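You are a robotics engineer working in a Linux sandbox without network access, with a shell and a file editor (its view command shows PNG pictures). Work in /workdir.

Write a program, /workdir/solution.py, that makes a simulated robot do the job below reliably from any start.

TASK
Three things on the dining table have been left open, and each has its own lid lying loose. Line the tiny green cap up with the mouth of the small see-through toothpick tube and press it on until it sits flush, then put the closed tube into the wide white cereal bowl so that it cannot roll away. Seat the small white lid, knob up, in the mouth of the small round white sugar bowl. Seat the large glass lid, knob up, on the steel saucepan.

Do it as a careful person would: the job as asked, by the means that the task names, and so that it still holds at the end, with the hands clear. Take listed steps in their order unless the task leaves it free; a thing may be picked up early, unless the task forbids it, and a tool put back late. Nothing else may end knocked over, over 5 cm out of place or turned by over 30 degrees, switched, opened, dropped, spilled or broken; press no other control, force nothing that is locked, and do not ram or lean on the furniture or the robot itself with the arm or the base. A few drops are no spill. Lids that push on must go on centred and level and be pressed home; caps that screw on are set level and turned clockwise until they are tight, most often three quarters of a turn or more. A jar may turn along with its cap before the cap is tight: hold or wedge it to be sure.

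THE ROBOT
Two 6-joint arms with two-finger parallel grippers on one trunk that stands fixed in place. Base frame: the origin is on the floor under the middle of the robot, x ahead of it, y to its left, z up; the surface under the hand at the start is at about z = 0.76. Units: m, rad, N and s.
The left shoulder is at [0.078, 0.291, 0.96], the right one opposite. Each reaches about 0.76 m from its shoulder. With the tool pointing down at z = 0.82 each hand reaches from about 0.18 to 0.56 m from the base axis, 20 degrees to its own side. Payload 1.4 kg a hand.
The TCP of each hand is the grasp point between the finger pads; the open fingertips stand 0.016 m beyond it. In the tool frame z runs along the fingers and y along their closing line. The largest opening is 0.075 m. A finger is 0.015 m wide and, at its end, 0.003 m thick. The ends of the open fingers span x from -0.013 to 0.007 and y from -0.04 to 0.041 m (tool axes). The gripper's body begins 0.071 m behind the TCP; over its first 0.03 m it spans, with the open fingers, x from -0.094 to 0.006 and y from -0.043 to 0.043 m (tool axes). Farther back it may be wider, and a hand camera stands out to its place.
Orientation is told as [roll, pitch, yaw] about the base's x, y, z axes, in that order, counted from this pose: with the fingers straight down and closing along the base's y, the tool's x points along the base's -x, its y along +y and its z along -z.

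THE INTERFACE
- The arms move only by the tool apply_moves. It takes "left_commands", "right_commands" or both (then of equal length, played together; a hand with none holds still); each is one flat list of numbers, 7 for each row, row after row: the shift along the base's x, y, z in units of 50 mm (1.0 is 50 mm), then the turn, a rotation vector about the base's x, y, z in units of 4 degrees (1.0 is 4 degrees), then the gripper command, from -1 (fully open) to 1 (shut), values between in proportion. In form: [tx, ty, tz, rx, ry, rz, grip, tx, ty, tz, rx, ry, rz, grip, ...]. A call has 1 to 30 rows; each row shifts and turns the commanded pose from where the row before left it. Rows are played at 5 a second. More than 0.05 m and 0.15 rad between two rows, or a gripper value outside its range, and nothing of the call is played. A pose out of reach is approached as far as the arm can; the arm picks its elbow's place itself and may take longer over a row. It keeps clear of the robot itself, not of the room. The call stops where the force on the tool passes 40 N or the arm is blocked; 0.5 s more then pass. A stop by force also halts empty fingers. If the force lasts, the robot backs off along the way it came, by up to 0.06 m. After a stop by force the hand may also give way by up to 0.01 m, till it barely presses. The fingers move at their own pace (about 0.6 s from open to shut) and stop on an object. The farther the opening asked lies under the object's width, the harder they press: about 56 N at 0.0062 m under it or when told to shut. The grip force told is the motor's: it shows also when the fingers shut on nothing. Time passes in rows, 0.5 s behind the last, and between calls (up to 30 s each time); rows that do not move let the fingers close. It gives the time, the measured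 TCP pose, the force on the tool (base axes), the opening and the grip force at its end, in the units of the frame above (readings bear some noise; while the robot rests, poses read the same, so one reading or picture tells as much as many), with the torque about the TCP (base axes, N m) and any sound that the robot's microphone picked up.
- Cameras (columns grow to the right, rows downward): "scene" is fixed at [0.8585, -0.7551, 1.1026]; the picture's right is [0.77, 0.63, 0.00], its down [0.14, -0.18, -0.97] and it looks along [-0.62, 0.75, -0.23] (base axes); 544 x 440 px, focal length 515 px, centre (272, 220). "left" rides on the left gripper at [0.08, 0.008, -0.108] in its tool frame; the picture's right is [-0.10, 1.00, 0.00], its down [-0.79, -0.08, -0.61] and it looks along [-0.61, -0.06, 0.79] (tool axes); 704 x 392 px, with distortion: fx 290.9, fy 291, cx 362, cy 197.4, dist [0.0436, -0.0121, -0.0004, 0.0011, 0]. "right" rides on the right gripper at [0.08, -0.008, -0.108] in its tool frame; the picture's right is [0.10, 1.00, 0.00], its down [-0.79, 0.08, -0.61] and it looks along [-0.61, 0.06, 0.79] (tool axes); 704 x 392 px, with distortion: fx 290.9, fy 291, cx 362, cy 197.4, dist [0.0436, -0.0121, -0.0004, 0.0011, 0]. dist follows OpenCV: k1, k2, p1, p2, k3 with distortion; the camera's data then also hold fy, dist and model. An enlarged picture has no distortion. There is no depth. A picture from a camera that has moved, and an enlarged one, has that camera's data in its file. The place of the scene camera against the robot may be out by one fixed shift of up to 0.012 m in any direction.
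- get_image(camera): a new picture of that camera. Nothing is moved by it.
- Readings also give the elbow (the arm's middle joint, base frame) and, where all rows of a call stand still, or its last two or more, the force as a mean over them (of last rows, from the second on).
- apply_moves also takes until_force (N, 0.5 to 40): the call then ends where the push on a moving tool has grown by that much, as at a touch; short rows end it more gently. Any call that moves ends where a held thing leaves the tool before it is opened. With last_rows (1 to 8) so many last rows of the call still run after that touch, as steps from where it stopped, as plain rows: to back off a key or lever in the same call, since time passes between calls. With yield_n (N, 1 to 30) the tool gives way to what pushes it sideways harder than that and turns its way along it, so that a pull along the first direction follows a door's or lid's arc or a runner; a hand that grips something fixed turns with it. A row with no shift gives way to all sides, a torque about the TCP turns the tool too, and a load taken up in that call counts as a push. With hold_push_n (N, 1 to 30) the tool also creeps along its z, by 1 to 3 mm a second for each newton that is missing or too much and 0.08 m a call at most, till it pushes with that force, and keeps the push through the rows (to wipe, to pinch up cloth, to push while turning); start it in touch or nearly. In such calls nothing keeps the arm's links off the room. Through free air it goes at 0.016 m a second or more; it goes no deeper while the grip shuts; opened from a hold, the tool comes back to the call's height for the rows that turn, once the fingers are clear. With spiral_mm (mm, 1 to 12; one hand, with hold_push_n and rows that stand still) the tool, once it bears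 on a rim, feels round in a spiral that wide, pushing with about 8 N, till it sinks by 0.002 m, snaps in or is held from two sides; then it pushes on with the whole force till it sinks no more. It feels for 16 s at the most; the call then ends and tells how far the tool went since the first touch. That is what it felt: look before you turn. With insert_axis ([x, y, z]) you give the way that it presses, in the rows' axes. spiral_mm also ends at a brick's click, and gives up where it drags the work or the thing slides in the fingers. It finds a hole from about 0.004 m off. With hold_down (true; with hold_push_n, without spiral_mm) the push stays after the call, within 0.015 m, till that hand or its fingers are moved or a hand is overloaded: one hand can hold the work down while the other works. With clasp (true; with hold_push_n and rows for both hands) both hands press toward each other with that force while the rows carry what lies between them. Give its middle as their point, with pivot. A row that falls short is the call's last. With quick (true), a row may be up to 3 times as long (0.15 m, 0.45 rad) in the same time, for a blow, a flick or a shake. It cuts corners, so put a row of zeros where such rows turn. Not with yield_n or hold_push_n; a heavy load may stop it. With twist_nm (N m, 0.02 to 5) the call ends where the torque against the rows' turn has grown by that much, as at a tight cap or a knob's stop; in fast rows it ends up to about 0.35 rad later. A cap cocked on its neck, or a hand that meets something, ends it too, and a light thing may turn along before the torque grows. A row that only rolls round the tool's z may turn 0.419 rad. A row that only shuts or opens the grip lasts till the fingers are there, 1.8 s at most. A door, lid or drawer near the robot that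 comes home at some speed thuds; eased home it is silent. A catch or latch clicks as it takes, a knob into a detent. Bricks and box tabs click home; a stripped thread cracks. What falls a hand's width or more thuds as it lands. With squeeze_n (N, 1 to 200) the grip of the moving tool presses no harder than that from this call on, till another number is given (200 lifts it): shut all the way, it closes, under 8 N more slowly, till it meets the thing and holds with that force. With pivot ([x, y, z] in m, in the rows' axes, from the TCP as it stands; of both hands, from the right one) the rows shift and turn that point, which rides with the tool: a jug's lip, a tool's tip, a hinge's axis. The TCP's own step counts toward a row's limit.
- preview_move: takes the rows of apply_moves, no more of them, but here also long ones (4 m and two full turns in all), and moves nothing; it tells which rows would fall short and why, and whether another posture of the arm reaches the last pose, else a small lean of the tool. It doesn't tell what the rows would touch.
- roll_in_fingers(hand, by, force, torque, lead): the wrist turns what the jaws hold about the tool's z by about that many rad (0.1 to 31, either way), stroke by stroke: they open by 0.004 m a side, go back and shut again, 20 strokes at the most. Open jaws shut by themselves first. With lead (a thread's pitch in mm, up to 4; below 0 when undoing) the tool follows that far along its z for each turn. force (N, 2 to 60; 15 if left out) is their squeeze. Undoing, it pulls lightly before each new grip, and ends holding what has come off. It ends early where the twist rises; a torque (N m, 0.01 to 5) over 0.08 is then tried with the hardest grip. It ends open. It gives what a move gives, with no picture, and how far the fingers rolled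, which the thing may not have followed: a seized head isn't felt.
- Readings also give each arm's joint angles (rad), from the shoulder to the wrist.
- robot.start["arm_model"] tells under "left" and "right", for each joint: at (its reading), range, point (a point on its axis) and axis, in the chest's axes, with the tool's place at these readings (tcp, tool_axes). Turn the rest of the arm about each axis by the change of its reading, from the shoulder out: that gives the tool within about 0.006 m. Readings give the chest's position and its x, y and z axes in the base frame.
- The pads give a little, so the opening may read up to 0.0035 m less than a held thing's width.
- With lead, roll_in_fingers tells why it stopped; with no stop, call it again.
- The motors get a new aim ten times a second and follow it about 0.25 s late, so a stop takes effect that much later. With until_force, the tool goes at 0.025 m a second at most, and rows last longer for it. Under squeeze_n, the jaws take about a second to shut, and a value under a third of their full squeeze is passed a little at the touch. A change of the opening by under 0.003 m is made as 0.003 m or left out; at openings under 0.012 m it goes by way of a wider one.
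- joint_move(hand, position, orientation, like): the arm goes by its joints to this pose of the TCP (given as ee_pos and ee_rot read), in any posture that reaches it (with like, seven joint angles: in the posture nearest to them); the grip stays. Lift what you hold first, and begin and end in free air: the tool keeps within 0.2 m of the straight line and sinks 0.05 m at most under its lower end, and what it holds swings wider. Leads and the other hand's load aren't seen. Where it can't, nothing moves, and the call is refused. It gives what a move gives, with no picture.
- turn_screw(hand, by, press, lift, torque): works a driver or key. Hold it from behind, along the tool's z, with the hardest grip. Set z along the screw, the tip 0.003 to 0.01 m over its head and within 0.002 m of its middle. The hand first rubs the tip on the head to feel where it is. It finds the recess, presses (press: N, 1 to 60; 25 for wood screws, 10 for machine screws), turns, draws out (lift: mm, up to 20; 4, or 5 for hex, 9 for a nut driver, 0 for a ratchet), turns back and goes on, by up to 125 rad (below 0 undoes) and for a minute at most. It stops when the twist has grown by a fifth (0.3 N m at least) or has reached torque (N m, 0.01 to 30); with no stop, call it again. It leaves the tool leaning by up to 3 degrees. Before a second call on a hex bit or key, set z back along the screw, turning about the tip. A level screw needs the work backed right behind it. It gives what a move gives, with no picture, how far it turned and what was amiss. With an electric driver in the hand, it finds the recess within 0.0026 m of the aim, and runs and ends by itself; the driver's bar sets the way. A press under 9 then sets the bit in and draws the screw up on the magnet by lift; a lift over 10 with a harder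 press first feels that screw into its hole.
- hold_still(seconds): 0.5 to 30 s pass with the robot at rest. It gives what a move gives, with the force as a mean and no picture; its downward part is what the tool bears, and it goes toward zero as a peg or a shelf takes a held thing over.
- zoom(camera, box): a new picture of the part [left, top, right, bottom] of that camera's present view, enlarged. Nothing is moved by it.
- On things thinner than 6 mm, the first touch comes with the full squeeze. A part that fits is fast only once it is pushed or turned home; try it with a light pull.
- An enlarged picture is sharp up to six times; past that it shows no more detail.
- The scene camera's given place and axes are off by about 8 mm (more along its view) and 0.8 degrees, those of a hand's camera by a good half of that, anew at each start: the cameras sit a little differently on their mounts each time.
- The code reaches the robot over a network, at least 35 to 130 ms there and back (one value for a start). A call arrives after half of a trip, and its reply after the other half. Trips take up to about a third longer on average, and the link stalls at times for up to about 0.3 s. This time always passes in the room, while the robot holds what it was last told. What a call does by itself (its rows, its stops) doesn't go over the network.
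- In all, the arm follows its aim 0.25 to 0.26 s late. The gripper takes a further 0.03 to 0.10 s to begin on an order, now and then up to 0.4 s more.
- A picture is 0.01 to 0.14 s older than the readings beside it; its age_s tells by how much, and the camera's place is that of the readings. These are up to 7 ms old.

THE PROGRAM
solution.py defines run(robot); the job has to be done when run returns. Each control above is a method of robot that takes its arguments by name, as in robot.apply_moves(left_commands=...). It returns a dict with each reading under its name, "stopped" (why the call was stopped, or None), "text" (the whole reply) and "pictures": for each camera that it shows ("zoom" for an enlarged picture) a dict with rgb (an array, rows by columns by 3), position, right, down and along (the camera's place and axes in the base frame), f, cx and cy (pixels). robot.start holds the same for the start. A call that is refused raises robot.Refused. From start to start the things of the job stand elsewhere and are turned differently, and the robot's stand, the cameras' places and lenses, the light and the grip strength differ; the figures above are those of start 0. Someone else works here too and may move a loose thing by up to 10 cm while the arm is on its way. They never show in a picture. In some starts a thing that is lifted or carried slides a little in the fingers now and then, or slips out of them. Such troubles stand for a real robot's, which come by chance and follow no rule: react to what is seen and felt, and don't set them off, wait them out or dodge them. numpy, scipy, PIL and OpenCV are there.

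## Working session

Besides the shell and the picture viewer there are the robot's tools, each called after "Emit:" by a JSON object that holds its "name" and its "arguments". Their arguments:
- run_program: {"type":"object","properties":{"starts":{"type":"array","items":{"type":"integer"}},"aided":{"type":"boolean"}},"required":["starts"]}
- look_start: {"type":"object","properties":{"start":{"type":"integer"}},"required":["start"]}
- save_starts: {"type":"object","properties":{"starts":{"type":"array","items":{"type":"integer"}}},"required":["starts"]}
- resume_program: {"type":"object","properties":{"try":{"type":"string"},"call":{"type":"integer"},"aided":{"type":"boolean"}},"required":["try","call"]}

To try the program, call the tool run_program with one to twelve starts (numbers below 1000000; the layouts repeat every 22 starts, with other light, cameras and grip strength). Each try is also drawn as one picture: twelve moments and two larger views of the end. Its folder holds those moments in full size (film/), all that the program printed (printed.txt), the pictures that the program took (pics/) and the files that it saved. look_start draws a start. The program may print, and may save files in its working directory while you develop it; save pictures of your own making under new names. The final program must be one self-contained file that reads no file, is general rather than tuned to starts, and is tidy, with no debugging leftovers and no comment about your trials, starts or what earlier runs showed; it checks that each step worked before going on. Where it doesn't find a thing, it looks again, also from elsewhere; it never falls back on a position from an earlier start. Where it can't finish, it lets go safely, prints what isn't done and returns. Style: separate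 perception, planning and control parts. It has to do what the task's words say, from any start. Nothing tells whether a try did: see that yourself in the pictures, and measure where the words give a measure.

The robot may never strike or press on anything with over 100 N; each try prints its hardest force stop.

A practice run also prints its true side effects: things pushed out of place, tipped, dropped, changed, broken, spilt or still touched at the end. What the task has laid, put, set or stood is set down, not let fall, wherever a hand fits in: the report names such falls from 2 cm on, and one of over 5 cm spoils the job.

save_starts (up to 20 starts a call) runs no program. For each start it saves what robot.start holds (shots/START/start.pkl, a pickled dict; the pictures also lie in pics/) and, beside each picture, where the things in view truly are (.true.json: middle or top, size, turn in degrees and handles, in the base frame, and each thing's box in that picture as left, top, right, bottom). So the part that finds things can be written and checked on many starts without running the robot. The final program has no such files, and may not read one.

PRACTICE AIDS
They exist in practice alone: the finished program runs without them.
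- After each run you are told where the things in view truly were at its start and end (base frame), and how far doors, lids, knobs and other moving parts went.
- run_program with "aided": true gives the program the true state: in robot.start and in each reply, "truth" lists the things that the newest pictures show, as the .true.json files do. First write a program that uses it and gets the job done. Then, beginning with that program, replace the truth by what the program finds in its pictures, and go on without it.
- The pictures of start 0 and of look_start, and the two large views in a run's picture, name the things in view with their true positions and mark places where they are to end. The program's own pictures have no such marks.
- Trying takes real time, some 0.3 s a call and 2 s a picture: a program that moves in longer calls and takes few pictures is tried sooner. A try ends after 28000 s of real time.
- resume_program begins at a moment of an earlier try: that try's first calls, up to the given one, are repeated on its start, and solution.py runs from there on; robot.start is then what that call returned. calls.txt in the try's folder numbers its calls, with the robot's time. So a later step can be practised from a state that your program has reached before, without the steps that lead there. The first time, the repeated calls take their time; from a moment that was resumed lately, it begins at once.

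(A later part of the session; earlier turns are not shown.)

```bash
cd /workdir && cat src/h_job.py
```

```text
# ---------------------------------------------------------------------------------------------------------------------
# The job: skills that join perception, planning and control, and the steps made of them
# ---------------------------------------------------------------------------------------------------------------------

class Missing(Trouble):
    """A thing wasn't found from any of the lookouts."""


def need(result, otherwise):
    """Passes on a result, or raises Trouble if there is none."""
    if result is None or result is False:
        raise Trouble(otherwise)
    return result


class Skills:
    """Finding, taking, carrying and setting down things."""

    def __init__(self, robot):
        self.world = World(robot.start)
        self.eyes, self.planner, self.arms = Eyes(robot, self.world), Planner(self.world), Arms(robot, self.world)
        self.hands, self.things = list(self.world.hands.values()), self.world.things

    def free_hands(self):
        return [hand for hand in self.hands if not self.world.held_by(hand)]

    def go(self, hand, goal):
        held = self.world.held_by(hand)
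        self.arms.follow(hand, self.planner.route(hand, goal), 0.7 if held else 1.0)
        for thing in held:
            self.world.loosen(thing, 0.2)

    def travel(self, hand, goal):
        """Takes a hand to a tool pose, once the other is out of its way."""
        other = self.world.other(hand)
        aside = self.planner.out_of_way(other, goal)
        if aside is not None:
            self.go(other, aside)
        self.go(hand, goal)

    def locate(self, *things):
        """Looks from one place after another until all these things are found. Returns whether they were."""
        for thing in things:
            if not thing.sure and thing.last_seen is not None and self.free_hands():
                self.look_at(thing, 0.26, *things)
        for hand, lookout in self.planner.lookouts():
            if all(thing.sure for thing in things):
                break
            if hand in self.free_hands():
                self.arms.open(hand)
                self.travel(hand, lookout)
                self.eyes.glance(hand, *things)
        return all(thing.sure for thing in things)

    def require(self, *things):
        if not self.locate(*things):
            raise Missing("can't find the " + " or the ".join(thing.name for thing in things if not thing.sure))

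    def look_at(self, thing, distance, *wanted):
        """Has the nearest free hand look where a thing was last seen. Returns that hand, or None if none can."""
        for hand in sorted(self.free_hands(), key=lambda hand: np.linalg.norm(hand.pose[:3, 3] - thing.last_seen)):
            viewpoint = self.planner.viewpoint(hand, thing.last_seen, distance, thing.shape.size + 0.02)
            if viewpoint is not None:
                self.arms.open(hand)
                self.travel(hand, viewpoint)
                self.eyes.glance(hand, *wanted)
                return hand

    def catch_up(self):
        """Looks for the things that have left their places, as they may now stand in the way."""
        for thing in self.things.values():
            if thing.strayed:
                self.look_at(thing, 0.3)
                thing.strayed = False

    def confirm(self, hand, *things):
        """Makes sure from close by that the things are where they are believed to be."""
        seen = self.eyes.inspect(hand, *things)
        if not all(seen):
            seen = self.eyes.inspect(hand, *things)
        for thing, there in zip(things, seen):
            if not there and not thing.holder:
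                thing.sure = False
        need(all(seen), "the " + things[np.argmin(seen)].name + " isn't where it was")

    def close_in(self, hand, thing, local, near):
        """Brings an open hand from close by round a thing, watching it all the way, and grips it."""
        grip = GRIPS[thing.name]

        def goal():
            return tool_for(thing.pose, local, near)

        def watch():
            if self.eyes.in_sight(hand, thing):
                self.confirm(hand, thing)

        self.arms.open(hand, grip.width + SPREAD)
        for distance in (0.03, 0.012):
            self.arms.follow(hand, [ahead(goal(), -distance)], 0.5)
            watch()
        self.arms.settle(hand, goal(), 1.5 * MM, 3)
        watch()
        self.arms.settle(hand, goal(), 1.2 * MM, 4)
        need(np.linalg.norm(difference(goal(), hand.pose)[:3]) < 3.5 * MM or None, f"the fingers didn't get round the {thing.name}")
        off = apply(inverse(hand.pose) @ thing.pose, UP * grip.station) - apply(local, UP * grip.station)
        self.arms.shut(hand, grip.squeeze)
        if abs(hand.opening - grip.width) > 4 * MM:
            self.arms.open(hand, grip.width + SPREAD)
            self.world.loosen(thing)
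            raise Trouble(f"the grip on the {thing.name} missed")
        self.world.place(thing, hand.pose @ shifted(local, off * [1, 0, 1]), np.array([1.5, 0.4, 1.5]) * MM,
                         np.array([1, 2, 1]) * DEG, hand)

    def pick(self, thing, hands, target=lambda: None, leans=None):
        """Takes a thing up with one of the hands, in such a way that it can be set down at `target`."""
        for _ in range(4):
            self.catch_up()
            self.require(thing)
            grasp = self.planner.grasp(thing, hands, target(), leans)
            if not grasp:
                self.world.lose(thing)
                raise Trouble(f"no way to grip the {thing.name}")
            hand = grasp.hand
            self.arms.open(hand)
            self.travel(hand, raised(ahead(grasp.pose, -0.05), 0.025))
            self.eyes.glance(hand)
            if not all(self.eyes.inspect(hand, thing)):
                thing.sure = False
                self.planner.note_mishap()
                self.eyes.glance(hand, thing)
            elif self.planner.still_good(grasp, thing, thing.pose) and not any(other.strayed for other in self.things.values()):
                break
        else:
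            raise Trouble(f"the {thing.name} can't be made out from close by")
        self.close_in(hand, thing, grasp.local, grasp.pose)
        back = 0.02 if thing.small else 0.0
        off_plate = shifted(hand.pose, [max(PLATE[:, 0].max() + 0.02 + thing.shape.radius - thing.middle[0], 0), 0, 0])
        self.arms.follow(hand, [raised(ahead(off_plate, -back / 2), 0.012), raised(ahead(off_plate, -back), 0.028)], 0.35)
        self.world.jolt(hand)
        self.eyes.inspect(hand, thing)

    def let_go(self, hand, opening, shift, turn):
        """Opens a hand; what it held then stands about there, with these standard errors."""
        self.world.jolt(hand)
        for thing in self.world.held_by(hand):
            self.world.place(thing, thing.pose, shift, turn)
            thing.last_seen = thing.middle
        self.arms.open(hand, opening)

    def lower(self, hand, goal, most=0.015):
        """Lowers a held thing onto what bears it at the tool pose `goal`, or at the `most` that much lower, and takes
        the strain off the arm. Returns whether the thing was borne."""
        def height():
            return hand.pose[2, 3] - goal[2, 3]

        for step in np.arange(9 * MM, -most - MM, -4 * MM):
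            if step < height() - 2 * MM or step < 0:
                self.arms.push(hand, [raised(goal, step)])
            borne = step < 0 and height() > step + 4 * MM
            if borne:
                break
        self.arms.relax(hand, 2 * MM)
        return bool(borne)

    def put_down(self, hand):
        """Sets what a hand holds down on the table."""
        thing = self.world.held_by(hand)[0]
        goal = need(self.planner.resting_place(thing), f"no free place for the {thing.name}")
        self.travel(hand, raised(goal, 0.025))
        self.eyes.glance(hand)
        self.arms.settle(hand, raised(goal, 12 * MM), 2.5 * MM, 3, slack=3 * MM)
        self.lower(hand, goal)
        self.let_go(hand, GRIPS[thing.name].width + SPREAD, 3 * MM, 4 * DEG)
        self.arms.follow(hand, [ahead(hand.pose, -0.05)], 0.5)
        thing.sure = False

    def fetch(self, thing, hands, target=lambda: None):
        """Picks a thing up; one that lies so that it can't be gripped for its use is first laid anew."""
        self.require(thing)
        if thing.small and not self.planner.grasp(thing, hands):
            for hand in self.hands:
                if self.world.held_by(hand) and not self.planner.grasp(thing, hands, leans=ANY_LEAN):
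                    self.put_down(hand)
            bed = self.planner.better_bed(thing, self.free_hands())
            self.pick(thing, self.free_hands(), lambda: bed, ANY_LEAN)
            self.put_down(thing.holder)
        self.pick(thing, hands, target)

    def park(self):
        for hand in self.free_hands():
            if np.linalg.norm(difference(self.planner.parking(hand), hand.pose)[:3]) > 0.05:
                self.go(hand, self.planner.parking(hand))


class Capping:
    """Puts the cap on the tube, with one in each hand."""

    def __init__(self, skills):
        self.skills, self.world, self.eyes, self.arms, self.planner = skills, skills.world, skills.eyes, skills.arms, skills.planner
        self.tube, self.cap, self.closed = (skills.things[name] for name in ("tube", "cap", "closed tube"))

    def watch(self):
        """Looks at tube and cap from both hands. Returns whether each was seen from the hand that holds the other."""
        return [self.eyes.inspect(own.holder, own, other)[1] for own, other in ((self.tube, self.cap), (self.cap, self.tube))]

    def mouth(self):
        """The tube's mouth, with z along the tube and x across the fingers of the cap's hand, away from its camera."""
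        z = self.tube.axis
        x = unit(np.cross(self.cap.holder.pose[:3, 1], z))
        return pose(np.column_stack([x, np.cross(z, x), z]), apply(self.tube.pose, UP * self.tube.shape.height))

    def offer(self, x, z, tilt=CAP_TILT):
        """The tool pose that has the cap's rim at x, z (mm) from the mouth, with its far side tilted up."""
        place = self.mouth() @ pose(rotation([0, -tilt, 0]), np.array([x, 0, z]) * MM)
        return tool_for(place, self.cap.local, self.cap.holder.pose)

    def rim(self):
        """Where the middle of the cap's rim is (mm) from the mouth."""
        return apply(inverse(self.mouth()), self.cap.pose[:3, 3]) / MM

    def fetch_both(self):
        self.skills.require(self.tube, self.cap)
        hand = self.planner.pair_hands(self.tube, self.cap)
        for thing, own in ((self.cap, self.world.other(hand)), (self.tube, hand)):
            if not thing.holder:
                self.skills.fetch(thing, [own])

    def make_out(self):
        """Gets one hand's load into the other's view, moving the cap from side to side if fingers hide it."""
        hand, across = self.cap.holder, self.tube.holder.pose[:3, 1]
        for shift in (0.01, -0.02, 0.01):
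            if any(self.watch()):
                return
            self.arms.follow(hand, [shifted(hand.pose, across * shift)], 0.4)
            for own in self.skills.hands:
                self.world.jolt(own)
        need(any(self.watch()), "cap and tube can't be made out together")

    def line_up(self):
        """Brings the cap, tilted, just before the mouth."""
        tube, cap, hand = self.tube, self.cap, self.cap.holder
        poses = self.planner.meeting(tube, cap)
        if poses is None:
            self.skills.put_down(hand)
            self.skills.put_down(tube.holder)
            raise Trouble("the hands can't bring cap and tube together as they hold them")
        self.skills.travel(tube.holder, poses[0])
        self.skills.go(hand, poses[1])
        for z in (25, 13):
            self.make_out()
            self.arms.follow(hand, [self.offer(-4.5, z)], 0.4)
        for z in (8, 7, 6, 6, 6):
            seen = self.watch()
            if any(seen) and np.all(np.abs(self.rim() - [-4.5, 0, 6]) < [1.5, 1.2, 3]):
                return
            self.arms.settle(hand, self.offer(-4.5, z), MM, 2)
        need(any(seen), "cap and tube can't be made out together")

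    def look_again(self):
        """Where the cap's rim is after a touch, which may have shifted cap and tube in the fingers."""
        for thing in (self.tube, self.cap):
            self.world.loosen(thing, 0.15)
        self.watch()
        return self.rim()

    def withdraw(self, why):
        self.arms.follow(self.cap.holder, [shifted(self.cap.holder.pose, self.tube.axis * 0.04)], 0.25)
        raise Trouble(why)

    def hook(self):
        """Hooks the cap's low side over the neck, so that its rim rides on the mouth."""
        hand = self.cap.holder
        for _ in range(3):
            self.arms.push(hand, [self.offer(-4.5, -1.5), self.offer(1.5, -2.5)], 0.06)
            if np.all(np.abs(self.look_again() - [-1, 0, -0.5]) < [2.2, 1.8, 2.5]):
                return
            self.arms.follow(hand, [shifted(hand.pose, self.tube.axis * 8 * MM), self.offer(-4.5, 9)], 0.2)
            self.watch()
            self.arms.settle(hand, self.offer(-4.5, 6), MM, 3)
        self.withdraw("the cap won't catch on the neck")

    def slide_on(self):
        """Rights the hooked cap and slides it down the neck. The soft arms take up the excess."""
        hand = self.cap.holder
        stages = ((2, -3, 2 / 3), (2, -4, 1 / 3), (2, -6, 0), (1.5, -17, 0))
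        self.arms.push(hand, [self.offer(x, z, tilt * CAP_TILT) for x, z, tilt in stages], 0.15)
        for _ in range(2):
            rim = self.look_again()
            if self.arms.snapped or np.linalg.norm(rim[:2]) < 6 and rim[2] < -9:
                return
            if np.linalg.norm(rim[:2]) > 4 or rim[2] > -3:
                break
            self.arms.push(hand, [self.offer(0, -17, 0)])
        self.withdraw("the cap didn't go over the neck")

    def press_home(self):
        """Presses the cap until it snaps. The cap's hand keeps the closed tube and looks whether the cap sits flush."""
        tube, cap, closed = self.tube, self.cap, self.closed
        hand, other, local = cap.holder, tube.holder, tube.local
        for forces in ((12, 15, 18, 21), (18,)):
            self.arms.press_together(hand, other, cap.middle, -tube.axis, forces)
            if not self.arms.snapped:
                self.withdraw("the cap won't go home")
            pressing, place = other.pose, ahead(cap.pose, -CAP_HOME)
            self.world.forget(tube)
            self.world.forget(cap)
            self.world.place(closed, place, MM, 2 * DEG, hand)
            self.arms.open(other, GRIPS["tube"].width + SPREAD)
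            self.arms.follow(other, [ahead(pressing, -0.02), raised(ahead(pressing, -0.06), 0.01)], 0.4)
            gap = self.eyes.cap_gap(hand, closed)
            if gap is None or gap < 1.2 * MM or len(forces) == 1:
                return
            self.world.place(cap, ahead(closed.pose, CAP_HOME), MM, 2 * DEG, hand)
            self.world.place(tube, ahead(closed.pose, -gap), MM, 2 * DEG, hand)
            self.world.forget(closed)
            self.skills.close_in(other, tube, local, pressing)

    def __call__(self):
        if not self.arms.snapped:
            self.world.forget(self.closed)
            self.fetch_both()
            self.line_up()
            self.hook()
            self.slide_on()
        if self.tube.holder and self.cap.holder:
            self.press_home()


class Job:
    PATIENCE = 8

    def __init__(self, robot):
        self.skills = skills = Skills(robot)
        self.world, self.eyes, self.arms, self.planner, self.things = skills.world, skills.eyes, skills.arms, skills.planner, skills.things

    def survey(self):
        for hand, view in self.eyes.wide.items():
            self.eyes.calibrate(hand, view)
            self.eyes.review(hand, view)
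        self.arms.take_charge()
        self.skills.locate(*(thing for thing in self.things.values() if thing.name != "closed tube"))

    def stow_tube(self, tube, bowl):
        """Caps the tube and lays it in the cereal bowl."""
        skills = self.skills
        Capping(skills)()
        skills.require(tube, bowl)
        if self.in_bowl(tube, bowl):
            return
        nearest = self.planner.nearest_hand(bowl)
        if tube.holder and tube.holder is not nearest and self.planner.bedding(tube.holder, tube.local, tube, bowl) is None:
            skills.put_down(tube.holder)
        if not tube.holder:
            skills.fetch(tube, [nearest])
        hand = tube.holder

        def bedding():
            return need(self.planner.bedding(hand, tube.local, tube, bowl), "the hand can't reach into the cereal bowl")

        planned = bedding()
        skills.travel(hand, raised(planned, 0.075))
        self.eyes.glance(hand)
        self.eyes.inspect(hand, tube)
        skills.confirm(hand, bowl)
        goal = bedding()
        need(bool(np.linalg.norm(difference(goal, planned)[:3]) < 0.04), "the cereal bowl has moved")
        self.arms.follow(hand, [raised(goal, 0.06), raised(goal, 0.03), raised(goal, 0.012)], 0.5)
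        self.arms.settle(hand, raised(goal, 10 * MM), 2.5 * MM, 2, slack=3 * MM)
        skills.lower(hand, goal, 3 * MM)
        skills.let_go(hand, 0.036, 8 * MM, 10 * DEG)
        self.arms.follow(hand, [raised(ahead(hand.pose, -0.008), 0.008), raised(ahead(hand.pose, -0.015), 0.085)], 0.4)
        self.world.lose(tube)
        skills.require(tube)
        need(self.in_bowl(tube, bowl), "the tube isn't in the cereal bowl")

    @staticmethod
    def in_bowl(tube, bowl):
        return bool(tube.sure and not tube.holder and np.linalg.norm((tube.middle - bowl.middle)[:2]) < 0.6 * bowl.shape.radius)

    @staticmethod
    def seated(lid, vessel, leeway=1.0):
        if lid.holder or not lid.sure or not vessel.known:
            return False
        off = lid.pose[:3, 3] - ahead(vessel.pose, SEATS[lid.name])[:3, 3]
        return bool(np.linalg.norm(off[:2]) < 7 * MM * leeway and abs(off[2]) < 0.015
                    and angle_between(lid.axis, vessel.axis) < leeway * (2.3 * MM / lid.shape.radius + 0.4 * DEG))

    def seat_lid(self, lid, vessel):
        """Seats a lid, knob up, on its vessel."""
        skills = self.skills
        skills.require(lid, vessel)
        if self.seated(lid, vessel):
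            return

        def seat():
            return along_axis(vessel.pose[:3, 3] + UP * SEATS[lid.name])

        if not lid.holder:
            skills.fetch(lid, skills.free_hands(), seat)
        hand = lid.holder
        skills.require(vessel)
        way = self.planner.easiest(hand, lid, seat(), lid.local)
        if not np.isfinite(way.merit):
            skills.put_down(hand)
            raise Trouble(f"the {vessel.name} is out of reach with the {lid.name} held so")

        def goal(height):
            return raised(tool_for(seat(), lid.local, way.pose), height)

        skills.travel(hand, goal(0.035))
        self.eyes.glance(hand)
        skills.confirm(hand, lid, vessel)
        need(self.planner.still_good(way, lid, seat()), f"things have moved at the {vessel.name}")
        self.arms.follow(hand, [goal(0.025)], 0.5)
        for height in (0.018, 0.013):
            self.eyes.inspect(hand, lid, vessel)
            self.arms.settle(hand, goal(height), tries=1)
        self.arms.settle(hand, goal(0.013), 1.5 * MM, 3, slack=4 * MM)
        if not skills.lower(hand, goal(0)):
            self.arms.follow(hand, [goal(0.035)], 0.4)
            vessel.sure = False
            raise Trouble(f"nothing bears the {lid.name}")
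        skills.let_go(hand, GRIPS[lid.name].width + SPREAD, 4 * MM, 4 * DEG)
        self.arms.follow(hand, [raised(ahead(hand.pose, -0.02), 0.003), raised(ahead(hand.pose, -0.05), 0.035)], 0.4)
        skills.confirm(skills.look_at(lid, 0.2 + lid.shape.radius) or hand, lid)
        need(self.seated(lid, vessel), f"the {lid.name} doesn't sit right")

    def attempt(self, step, *things):
        """Tries a step until it works, and leaves the hands empty. Returns whether it worked."""
        patience = self.PATIENCE
        while patience > 0:
            try:
                step(*things)
                return True
            except Trouble as trouble:
                print(f"Trouble: {trouble}")
                self.planner.note_mishap()
                patience -= 4 if isinstance(trouble, Missing) else 1
        self.empty_hands()
        return False

    def empty_hands(self):
        for hand in self.skills.hands * 3:
            if self.world.held_by(hand):
                with contextlib.suppress(Trouble):
                    self.skills.put_down(hand)

    def look_over(self):
        """Takes the hands clear and has them look at the table once more."""
        self.skills.park()
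        for hand in self.skills.hands:
            self.eyes.glance(hand)

    def holds(self, thing, vessel):
        """Whether a finished step still looks right from afar."""
        return self.in_bowl(thing, vessel) if thing.small else self.seated(thing, vessel, 2.0)

    def run(self):
        things, done = self.things, set()
        steps = [(self.stow_tube, things["closed tube"], things["cereal bowl"]),
                 (self.seat_lid, things["sugar lid"], things["sugar bowl"]),
                 (self.seat_lid, things["glass lid"], things["saucepan"])]
        with contextlib.suppress(Trouble):
            self.survey()
        for _ in range(2):
            for step, thing, vessel in steps:
                if thing not in done and self.attempt(step, thing, vessel):
                    done.add(thing)
            clear = self.attempt(self.look_over)
            done = {thing for _, thing, vessel in steps if thing in done and self.holds(thing, vessel)}
            if len(done) == len(steps):
                break
        missing = ["the cap isn't pressed on"] * (not self.arms.snapped) + ["the hands aren't clear"] * (not clear)
        missing += [f"the {thing.name} isn't in its place at the {vessel.name}" for _, thing, vessel in steps if thing not in done]
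        print("Not done: " + "; ".join(missing) if missing else "All done.")


def run(robot):
    Job(robot).run()
```

```bash
cd /workdir && cat src/a_geo.py src/b_models.py
```

```text
"""Cap the toothpick tube and lay it in the cereal bowl, then lid the sugar bowl and the saucepan.

Parts: geometry, models, perception, planning, control, and the job itself.
"""
import contextlib
import functools
import itertools
import re
from collections import namedtuple

import cv2
import numpy as np
from scipy.spatial import ConvexHull
from scipy.spatial.transform import Rotation

# ---------------------------------------------------------------------------------------------------------------------
# Geometry
# ---------------------------------------------------------------------------------------------------------------------

MM = 0.001
DEG = np.pi / 180
UP = np.array([0.0, 0.0, 1.0])
TOOL_DOWN = np.diag([-1.0, 1.0, -1.0])


def unit(v):
    v = np.asarray(v, float)
    return v / np.maximum(np.linalg.norm(v, axis=-1, keepdims=True), 1e-12)


def angle_between(a, b):
    return np.arccos(np.clip(unit(a) @ unit(b), -1, 1))


def heading_of(v):
    return np.arctan2(v[1], v[0])


def level_direction(heading):
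    return np.array([np.cos(heading), np.sin(heading), 0.0])


def rotation(vector):
    return cv2.Rodrigues(np.array(vector, float))[0]


def rotvec(matrix):
    return Rotation.from_matrix(matrix).as_rotvec()


def turn_onto(a, b):
    """The shortest rotation that takes direction a to direction b."""
    return rotation(unit(np.cross(a, b)) * angle_between(a, b))


def pose(R, p):
    T = np.eye(4)
    T[:3, :3], T[:3, 3] = R, p
    return T


def inverse(T):
    return pose(T[:3, :3].T, -T[:3, :3].T @ T[:3, 3])


def apply(T, points):
    return np.asarray(points, float) @ T[:3, :3].T + T[:3, 3]


def shifted(T, shift):
    return pose(T[:3, :3], T[:3, 3] + shift)


def ahead(T, distance):
    """Poses moved along their own z."""
    return T @ pose(np.eye(3), UP * distance)


def raised(T, height):
    return pose(np.eye(3), UP * height) @ T


def carried(poses, points):
    """The points as each of the poses places them."""
    return points @ np.swapaxes(poses[..., :3, :3], -1, -2) + poses[..., None, :3, 3]


def turned(T, R, about):
    return pose(R, about - R @ about) @ T


def twist_pose(twist):
    return pose(rotation(twist[3:]), twist[:3])


def pose_twist(T):
    return np.r_[T[:3, 3], rotvec(T[:3, :3])]


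def difference(goal, T):
    """Shift and rotation vector, in base axes, that lead from T to goal."""
    return np.r_[goal[:3, 3] - T[:3, 3], rotvec(goal[:3, :3] @ T[:3, :3].T)]


def advanced(T, step):
    return pose(rotation(step[3:]) @ T[:3, :3], T[:3, 3] + step[:3])


def adjoint(T):
    """Maps a twist in the frame T to the same twist in the outer frame."""
    A = np.zeros((6, 6))
    A[:3, :3] = A[3:, 3:] = T[:3, :3]
    A[:3, 3:] = np.cross(T[:3, 3], T[:3, :3].T).T
    return A


def along_axis(position, axis=UP):
    """A pose at `position` whose z runs along `axis`."""
    z = unit(axis)
    x = unit(np.cross([0, 1, 0] if abs(z[1]) < 0.9 else [1, 0, 0], z))
    return pose(np.column_stack([x, np.cross(z, x), z]), position)


def tool_axes(heading, tilt, spin=0.0):
    """A tool that leans by `tilt` from straight down toward `heading`, turned by `spin` about its fingers."""
    return rotation([0, 0, heading]) @ rotation([0, -tilt, 0]) @ rotation([0, 0, spin]) @ TOOL_DOWN


# ---------------------------------------------------------------------------------------------------------------------
# Models of the things and of the robot
# ---------------------------------------------------------------------------------------------------------------------

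TABLE = 0.76
PLATE = np.array(list(itertools.product((-0.13, 0.16), (-0.45, 0.45), (0.78, 0.858))))  # on which the arms stand
VESSEL_FLOOR = 7.5 * MM
VESSELS = ("cereal bowl", "sugar bowl", "saucepan")
LINE = "line"


class Shape:
    """A solid of revolution about z, from its half section (r, z in mm, counter-clockwise from the foot's middle).
    Corners marked LINE show from every side; the others show only in the outline."""

    GRID = 0.5 * MM

    def __init__(self, section):
        self.rz = np.array([corner[:2] for corner in section], float) * MM
        self.lines = np.array([len(corner) > 2 for corner in section])
        self.radius, self.height = self.rz.max(axis=0)
        self.size = np.hypot(self.radius, self.height / 2)
        self.middle = np.array([0, 0, self.height / 2])
        self.step = np.diff(self.rz, axis=0)
        self.normal = unit(self.step[:, ::-1] * [1, -1])
        self.border = 0.04
        cells = np.ceil(np.array([self.height + 2 * self.border, self.radius + self.border]) / self.GRID).astype(int)
        free = np.ones(cells, np.uint8)
        cv2.fillPoly(free, [np.round((self.rz + [0, self.border]) / self.GRID * 16).astype(np.int32)], 0, shift=4)
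        self.gaps = cv2.distanceTransform(free, cv2.DIST_L2, 5) * self.GRID

    def gap(self, points):
        """Distance of points (in the shape's frame) from the solid: 0 inside, and at most about `border`."""
        column = np.hypot(points[..., 0], points[..., 1]) / self.GRID + 0.5
        row = (points[..., 2] + self.border) / self.GRID + 0.5
        rows, columns = self.gaps.shape
        return self.gaps[np.clip(row, 0, rows - 1).astype(int), np.minimum(column, columns - 1).astype(int)]

    def hides(self, points, eye):
        """Which points have the solid between them and the eye (all in the shape's frame)."""
        rays = unit(eye - points)
        nearest = ((self.middle - points) * rays).sum(1)
        reach = np.clip(nearest[:, None] + np.linspace(-self.size, self.size, 90), MM, None)
        return (self.gap(points[:, None] + reach[..., None] * rays[:, None]) == 0).any(axis=1)

    def resting_height(self, R):
        """How high the middle is when the shape lies on a flat top, turned by R."""
        return np.max(self.rz[:, 0] * np.hypot(R[0, 2], R[1, 2]) + (self.middle[2] - self.rz[:, 1]) * R[2, 2])

    def surface(self, spacing=0.012):
        """Points spread over the solid's corners."""
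        rings = [(r, z, np.linspace(0, 2 * np.pi, int(2 * np.pi * r / spacing) + 1, endpoint=False)) for r, z in self.rz]
        return np.vstack([np.column_stack([r * np.cos(a), r * np.sin(a), np.full(len(a), z)]) for r, z, a in rings])

    def contour(self, eye, count):
        """Points and tangents of the lines seen from `eye`, about `count` to the widest ring (in the shape's frame)."""
        spacing = 2 * np.pi * self.radius / count
        level = ((self.normal * self.rz[:-1]).sum(1) - self.normal[:, 1] * eye[2]) / (np.hypot(eye[0], eye[1]) + 1e-9)
        parts = []
        for i in range(1, len(self.rz) - 1):
            n = max(8, int(2 * np.pi * self.rz[i, 0] / spacing))
            theta = (np.arange(n) + 0.5) * 2 * np.pi / n
            before, after = (self.normal[k, 0] * np.cos(theta) > level[k] for k in (i - 1, i))
            convex = self.step[i - 1, 0] * self.step[i, 1] > self.step[i - 1, 1] * self.step[i, 0]
            theta = theta[before | after if self.lines[i] else (before != after) & convex]
            parts.append(np.column_stack([np.full(len(theta), i), theta, np.zeros(len(theta))]))
        for i in np.nonzero(np.abs(level) < np.abs(self.normal[:, 0]))[0]:
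            n = int(round(np.linalg.norm(self.step[i]) / spacing))
            for theta in np.arccos(level[i] / self.normal[i, 0]) * np.array([1, -1]):
                parts.append(np.column_stack([i + (np.arange(n) + 0.5) / max(n, 1), np.full(n, theta), np.ones(n)]))
        place, theta, flank = np.vstack(parts).T
        i, flank, theta = place.astype(int), flank[:, None] > 0, theta + heading_of(eye)
        out = np.column_stack([np.cos(theta), np.sin(theta), np.zeros(len(theta))])

        def spatial(rz):
            return rz[:, :1] * out + rz[:, 1:] * UP

        points = spatial(self.rz[i] + (place - i)[:, None] * self.step[i])
        tangents = np.where(flank, unit(spatial(self.step[i])), np.cross(UP, out))
        outward = spatial(np.where(flank, self.normal[i], unit(self.normal[i] + self.normal[i - 1])))
        seen = ~self.hides(points + 3 * self.GRID * outward, eye)
        return points[seen], tangents[seen]


class GlassShape(Shape):
    """A see-through solid, of which only some parts show or hide anything."""

    def __init__(self, section, *parts):
        super().__init__(section)
        self.parts = [Shape(part) for part in parts]

    def hides(self, points, eye):
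        return np.any([part.hides(points, eye) for part in self.parts], axis=0)

    def contour(self, eye, count):
        lines = []
        for part in self.parts:
            points, tangents = part.contour(eye, count * (part.radius / self.radius) ** 0.5)
            seen = ~np.any([other.hides(points, eye) for other in self.parts if other is not part], axis=0)
            lines.append((points[seen], tangents[seen]))
        return map(np.vstack, zip(*lines))


# What is known of a kind of thing beforehand: its shape; the ways it can rest on the table; a disc in it (r, z in mm)
# with the range of its darker parts' lightness against the table's; for small things, the Lab colour by which they stand out; and
# its weight (N).
Kind = namedtuple("Kind", "shape rests tone colour weight", defaults=(None, None, 0.0))

UPRIGHT = [np.eye(3)]
LYING = [along_axis(np.zeros(3), level_direction(heading * DEG))[:3, :3] for heading in range(0, 360, 15)]
GREEN, BEIGE = np.array([0, -0.2, 0]), np.array([0, 0, 0.4])
TUBE_BODY = [(0, 0), (10.55, 0, LINE), (10.55, 15.1), (10.9, 15.15, LINE), (10.9, 34.35, LINE), (10.55, 34.4),
             (10.55, 35.4)]
CAP_HOME = 35.6 * MM
LID_RING = [(79.6, 1.5), (79.6, 9.8), (89, 10.2), (89.3, 12, LINE), (81.6, 14.7, LINE)]
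LID_KNOB = [(11.9, 32.8, LINE), (9.3, 43.5), (16.7, 45.4), (20, 49.4), (20.5, 53.4), (18.6, 57.3), (10, 58.1), (0, 58)]

KINDS = {
    "cereal bowl": Kind(Shape([
        (0, 0), (33.5, 0), (33.8, 6.2), (45.2, 13.5), (57.5, 25), (67.5, 40.8), (73, 56.8), (74.4, 66.2), (73.7, 68.1),
        (72.6, 68.2), (71.5, 67), (69.6, 57), (63.7, 42), (53.7, 27.2), (41.8, 16.2), (25, 8), (0, 7.3)]),
        UPRIGHT, (62, 66, 0.48, 9)),
    "saucepan": Kind(Shape([
        (0, 0), (79, 0), (84.2, 3.7), (84.6, 12.4), (84.4, 84.3), (88.8, 88.1), (89, 89.5), (88.7, 90.2, LINE),
        (83.4, 85.3, LINE), (82.5, 8.2), (76, 4), (0, 4)]),
        UPRIGHT, (75, 88, 0, 0.65)),
    "glass lid": Kind(GlassShape([(0, 0)] + LID_RING + [(61, 23.1), (35.4, 30)] + LID_KNOB,
                                 [(79.3, 1.5)] + LID_RING + [(79, 11.5), (79, 1.5, LINE), (79.3, 1.5)], [(0, 32.8)] + LID_KNOB),
                      UPRIGHT, (19, 56, 0, 0.45), weight=3.0),
    "sugar bowl": Kind(Shape([
        (0, 0), (28.7, 0), (29.9, 2.9), (31, 6.5), (37.8, 15), (43, 24.8), (44.5, 33.6), (42.4, 44.3), (38.1, 56.5),
        (37.7, 59), (39, 61.5), (38.6, 63.8), (37.1, 65), (35.5, 64.6), (34.5, 62.4), (34.8, 57.2), (40.9, 34.2),
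        (27.9, 10.1), (0, 8.1)]),
        UPRIGHT, (40, 36, 0.33, 9)),
    "sugar lid": Kind(Shape([
        (0, 0), (33, 0), (33.2, 7.1), (38.6, 7.1), (39, 8.7), (38.1, 10.1), (29.9, 14.1), (19.9, 17.9), (7.9, 20.6),
        (5.2, 23.3), (5.3, 26.1), (8.9, 27.8), (9.8, 30.9), (8.6, 34.2), (5.4, 35.9), (0, 36.1)]),
        UPRIGHT, (30, 14, 0.45, 9), weight=0.7),
    "cap": Kind(Shape([(0, 16), (9.1, 16), (9.1, 0, LINE), (11.2, 0, LINE), (11.2, 17.05), (10.65, 17.75, LINE), (0, 17.75)]),
                UPRIGHT + [TOOL_DOWN] + LYING, colour=GREEN),
    "tube": Kind(Shape(TUBE_BODY + [(9.05, 35.4, LINE), (9.05, 49.5, LINE), (7.75, 49.5, LINE), (7.75, 36), (0, 36)]),
                 LYING + UPRIGHT + [TOOL_DOWN], colour=BEIGE),
    "closed tube": Kind(Shape(TUBE_BODY + [(11.2, 35.6, LINE), (11.2, 52.65), (10.65, 53.35, LINE), (0, 53.35)]),
                        LYING + UPRIGHT + [TOOL_DOWN], colour=GREEN),
}


class Gripper:
    """The hand's parts as convex hulls in the tool frame."""

    # Levels of a finger: z, its near and far edge in x, and its thickness (mm).
    FINGER = [(16, 5.5, -2, 3), (0, 6, -11, 5), (-20, 6, -23, 11), (-38, 6, -39, 19), (-54, 6, -64, 24),
              (-71, 6, -94, 24)]
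    BLOCKS = [((-94, 6), (-45, 45), (-101, -71)), ((-8, 6), (-38, 38), (-71, -62)), ((-78, -10), (-36, 36), (-205, -101)),
              ((-10, 98), (-24, 24), (-126, -94))]
    WIDEST = 0.075

    @staticmethod
    def tips(opening):
        """The fingers' ends as the hand's own camera sees them."""
        return np.array([[5.4 * MM, side * (opening / 2 + 1.8 * MM), 16 * MM] for side in (-1, 1)])

    @classmethod
    def fingers(cls, opening):
        return [np.array([[x * MM, side * (opening / 2 + y * MM), z * MM]
                          for z, near, far, thickness in levels for x in (near, far) for y in (0, thickness)])
                for side in (1, -1) for levels in zip(cls.FINGER, cls.FINGER[1:])]

    @classmethod
    def hulls(cls, opening):
        return cls.fingers(opening) + [np.array(list(itertools.product(*block))) * MM for block in cls.BLOCKS]

    @classmethod
    def surface(cls, opening):
        """Points along the edges of all parts."""
        return cls._surface(round(opening, 3))

    @classmethod
    @functools.lru_cache
    def _surface(cls, opening):
        points = np.vstack([a + np.linspace(0, 1, 5)[:, None] * (b - a)
                            for hull in cls.hulls(opening) for a, b in itertools.combinations(hull, 2)])
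        return points[np.unique(np.round(points / 0.005), axis=0, return_index=True)[1]]

    @classmethod
    def gap(cls, points, opening):
        """About how far points in the tool frame lie off the hand; negative inside it."""
        planes = [ConvexHull(hull).equations for hull in cls.hulls(opening)]
        return np.min([(points @ hull[:, :3].T + hull[:, 3]).max(axis=-1) for hull in planes], axis=0)


class Kinematics:
    """One arm's joints, with the link sizes read from the robot's own arm model."""

    MOVING = [0, 1, 3, 4, 5, 6]

    def __init__(self, model, chest):
        self.points = np.array(model["point"])[self.MOVING] + chest
        self.axes = unit(np.array(model["axis"])[self.MOVING])
        self.home = np.array(model["at"])[self.MOVING]
        self.limits = np.array(model["range"])[self.MOVING]
        base, shoulder, elbow, pitch, swing, _ = self.points
        self.base, self.height = base[:2], shoulder[2]
        self.offset = np.linalg.norm(shoulder[:2] - self.base)
        self.signs = np.sign(self.axes[[0, 5], 2] * [1, -np.array(model["tool_axes"])[2, 2]])
        self.upper, self.fore = np.linalg.norm(elbow - shoulder), np.linalg.norm(pitch - elbow)
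        self.crank = self.home[2] - angle_between(elbow - shoulder, pitch - elbow)
        wrist = swing + self.axes[4] * ((pitch - swing) @ self.axes[4])
        self.link = np.linalg.norm(wrist - pitch)
        self.home_tool = pose(np.array(model["tool_axes"]).T, model["tcp"] + chest)
        self.wrist = apply(inverse(self.home_tool), wrist)

    def chain(self, q):
        """The hand's motion from the model's posture to the joint angles q, and each joint's twist there."""
        motion, twists = np.eye(4), []
        for point, axis, angle in zip(self.points, self.axes, q - self.home):
            point, axis = apply(motion, point), motion[:3, :3] @ axis
            twists.append(np.r_[np.cross(point, axis), axis])
            motion = turned(motion, rotation(axis * angle), point)
        return motion, np.array(twists).T

    def tool(self, q):
        return self.chain(q)[0] @ self.home_tool

    def within_reach(self, T):
        """The tool pose T or, where the arm can't get there, the one at which its joints come to their ends."""
        q = self.joints(T)[0]
        bent = q + np.array([0, -0.5, 1, -0.5, 0, 0]) * max(self.crank + 0.1 - q[2], 0)
        kept = np.clip(bent, self.limits[:, 0] + 0.025, self.limits[:, 1] - 0.025)
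        return T if np.array_equal(kept, q) else self.tool(kept)

    def sweep(self, start, goal, count=12):
        """Tool poses from `start` to `goal` as the joints turn evenly."""
        first, last = (np.clip(self.joints(T)[0], *self.limits.T) for T in (start, goal))
        return [self.tool(q) for q in np.linspace(first, last, count + 1)[1:-1]] + [goal]

    def joints(self, T):
        """Joint angles for tool poses (one or a stack), and how much farther the arm could stretch (m)."""
        x, y, z, position = (T[..., :3, k] for k in range(4))
        wrist = position + T[..., :3, :3] @ self.wrist
        radial = wrist[..., :2] - self.base
        out = unit(radial)
        pitch = np.arctan2((z[..., :2] * out).sum(-1), z[..., 2]) % (2 * np.pi)
        swing = np.arcsin(np.clip(z[..., 1] * out[..., 0] - z[..., 0] * out[..., 1], -1, 1))
        normal = np.concatenate([-np.cos(pitch)[..., None] * out, np.sin(pitch)[..., None]], axis=-1)
        roll = np.arctan2((y * normal).sum(-1), -(x * normal).sum(-1))
        r = np.linalg.norm(radial, axis=-1) - self.offset - self.link * np.sin(pitch)
        h = wrist[..., 2] - self.height - self.link * np.cos(pitch)
        span = np.hypot(r, h)
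        bend = np.arccos(np.clip((span ** 2 - self.upper ** 2 - self.fore ** 2) / (2 * self.upper * self.fore), -1, 1))
        shoulder = np.arctan2(r, h) - np.arctan2(self.fore * np.sin(bend), self.upper + self.fore * np.cos(bend))
        elbow = bend + self.crank
        q = [np.arctan2(out[..., 1], out[..., 0]) * self.signs[0], shoulder, elbow, pitch - shoulder - elbow,
             np.pi / 2 - swing * self.signs[0], -roll * self.signs[1]]
        return np.stack(q, axis=-1), self.upper + self.fore - span

    def margin(self, T, offsets):
        """How far (rad) the nearest joint is from its stop or the elbow from full stretch; negative out of reach."""
        q, spare = self.joints(T)
        q = q - offsets
        room = np.minimum(q - self.limits[:, 0], self.limits[:, 1] - q).min(axis=-1) - 0.08
        return np.minimum(room, q[..., 2] - self.crank - 0.2) + 10 * np.minimum(spare, 0)
```

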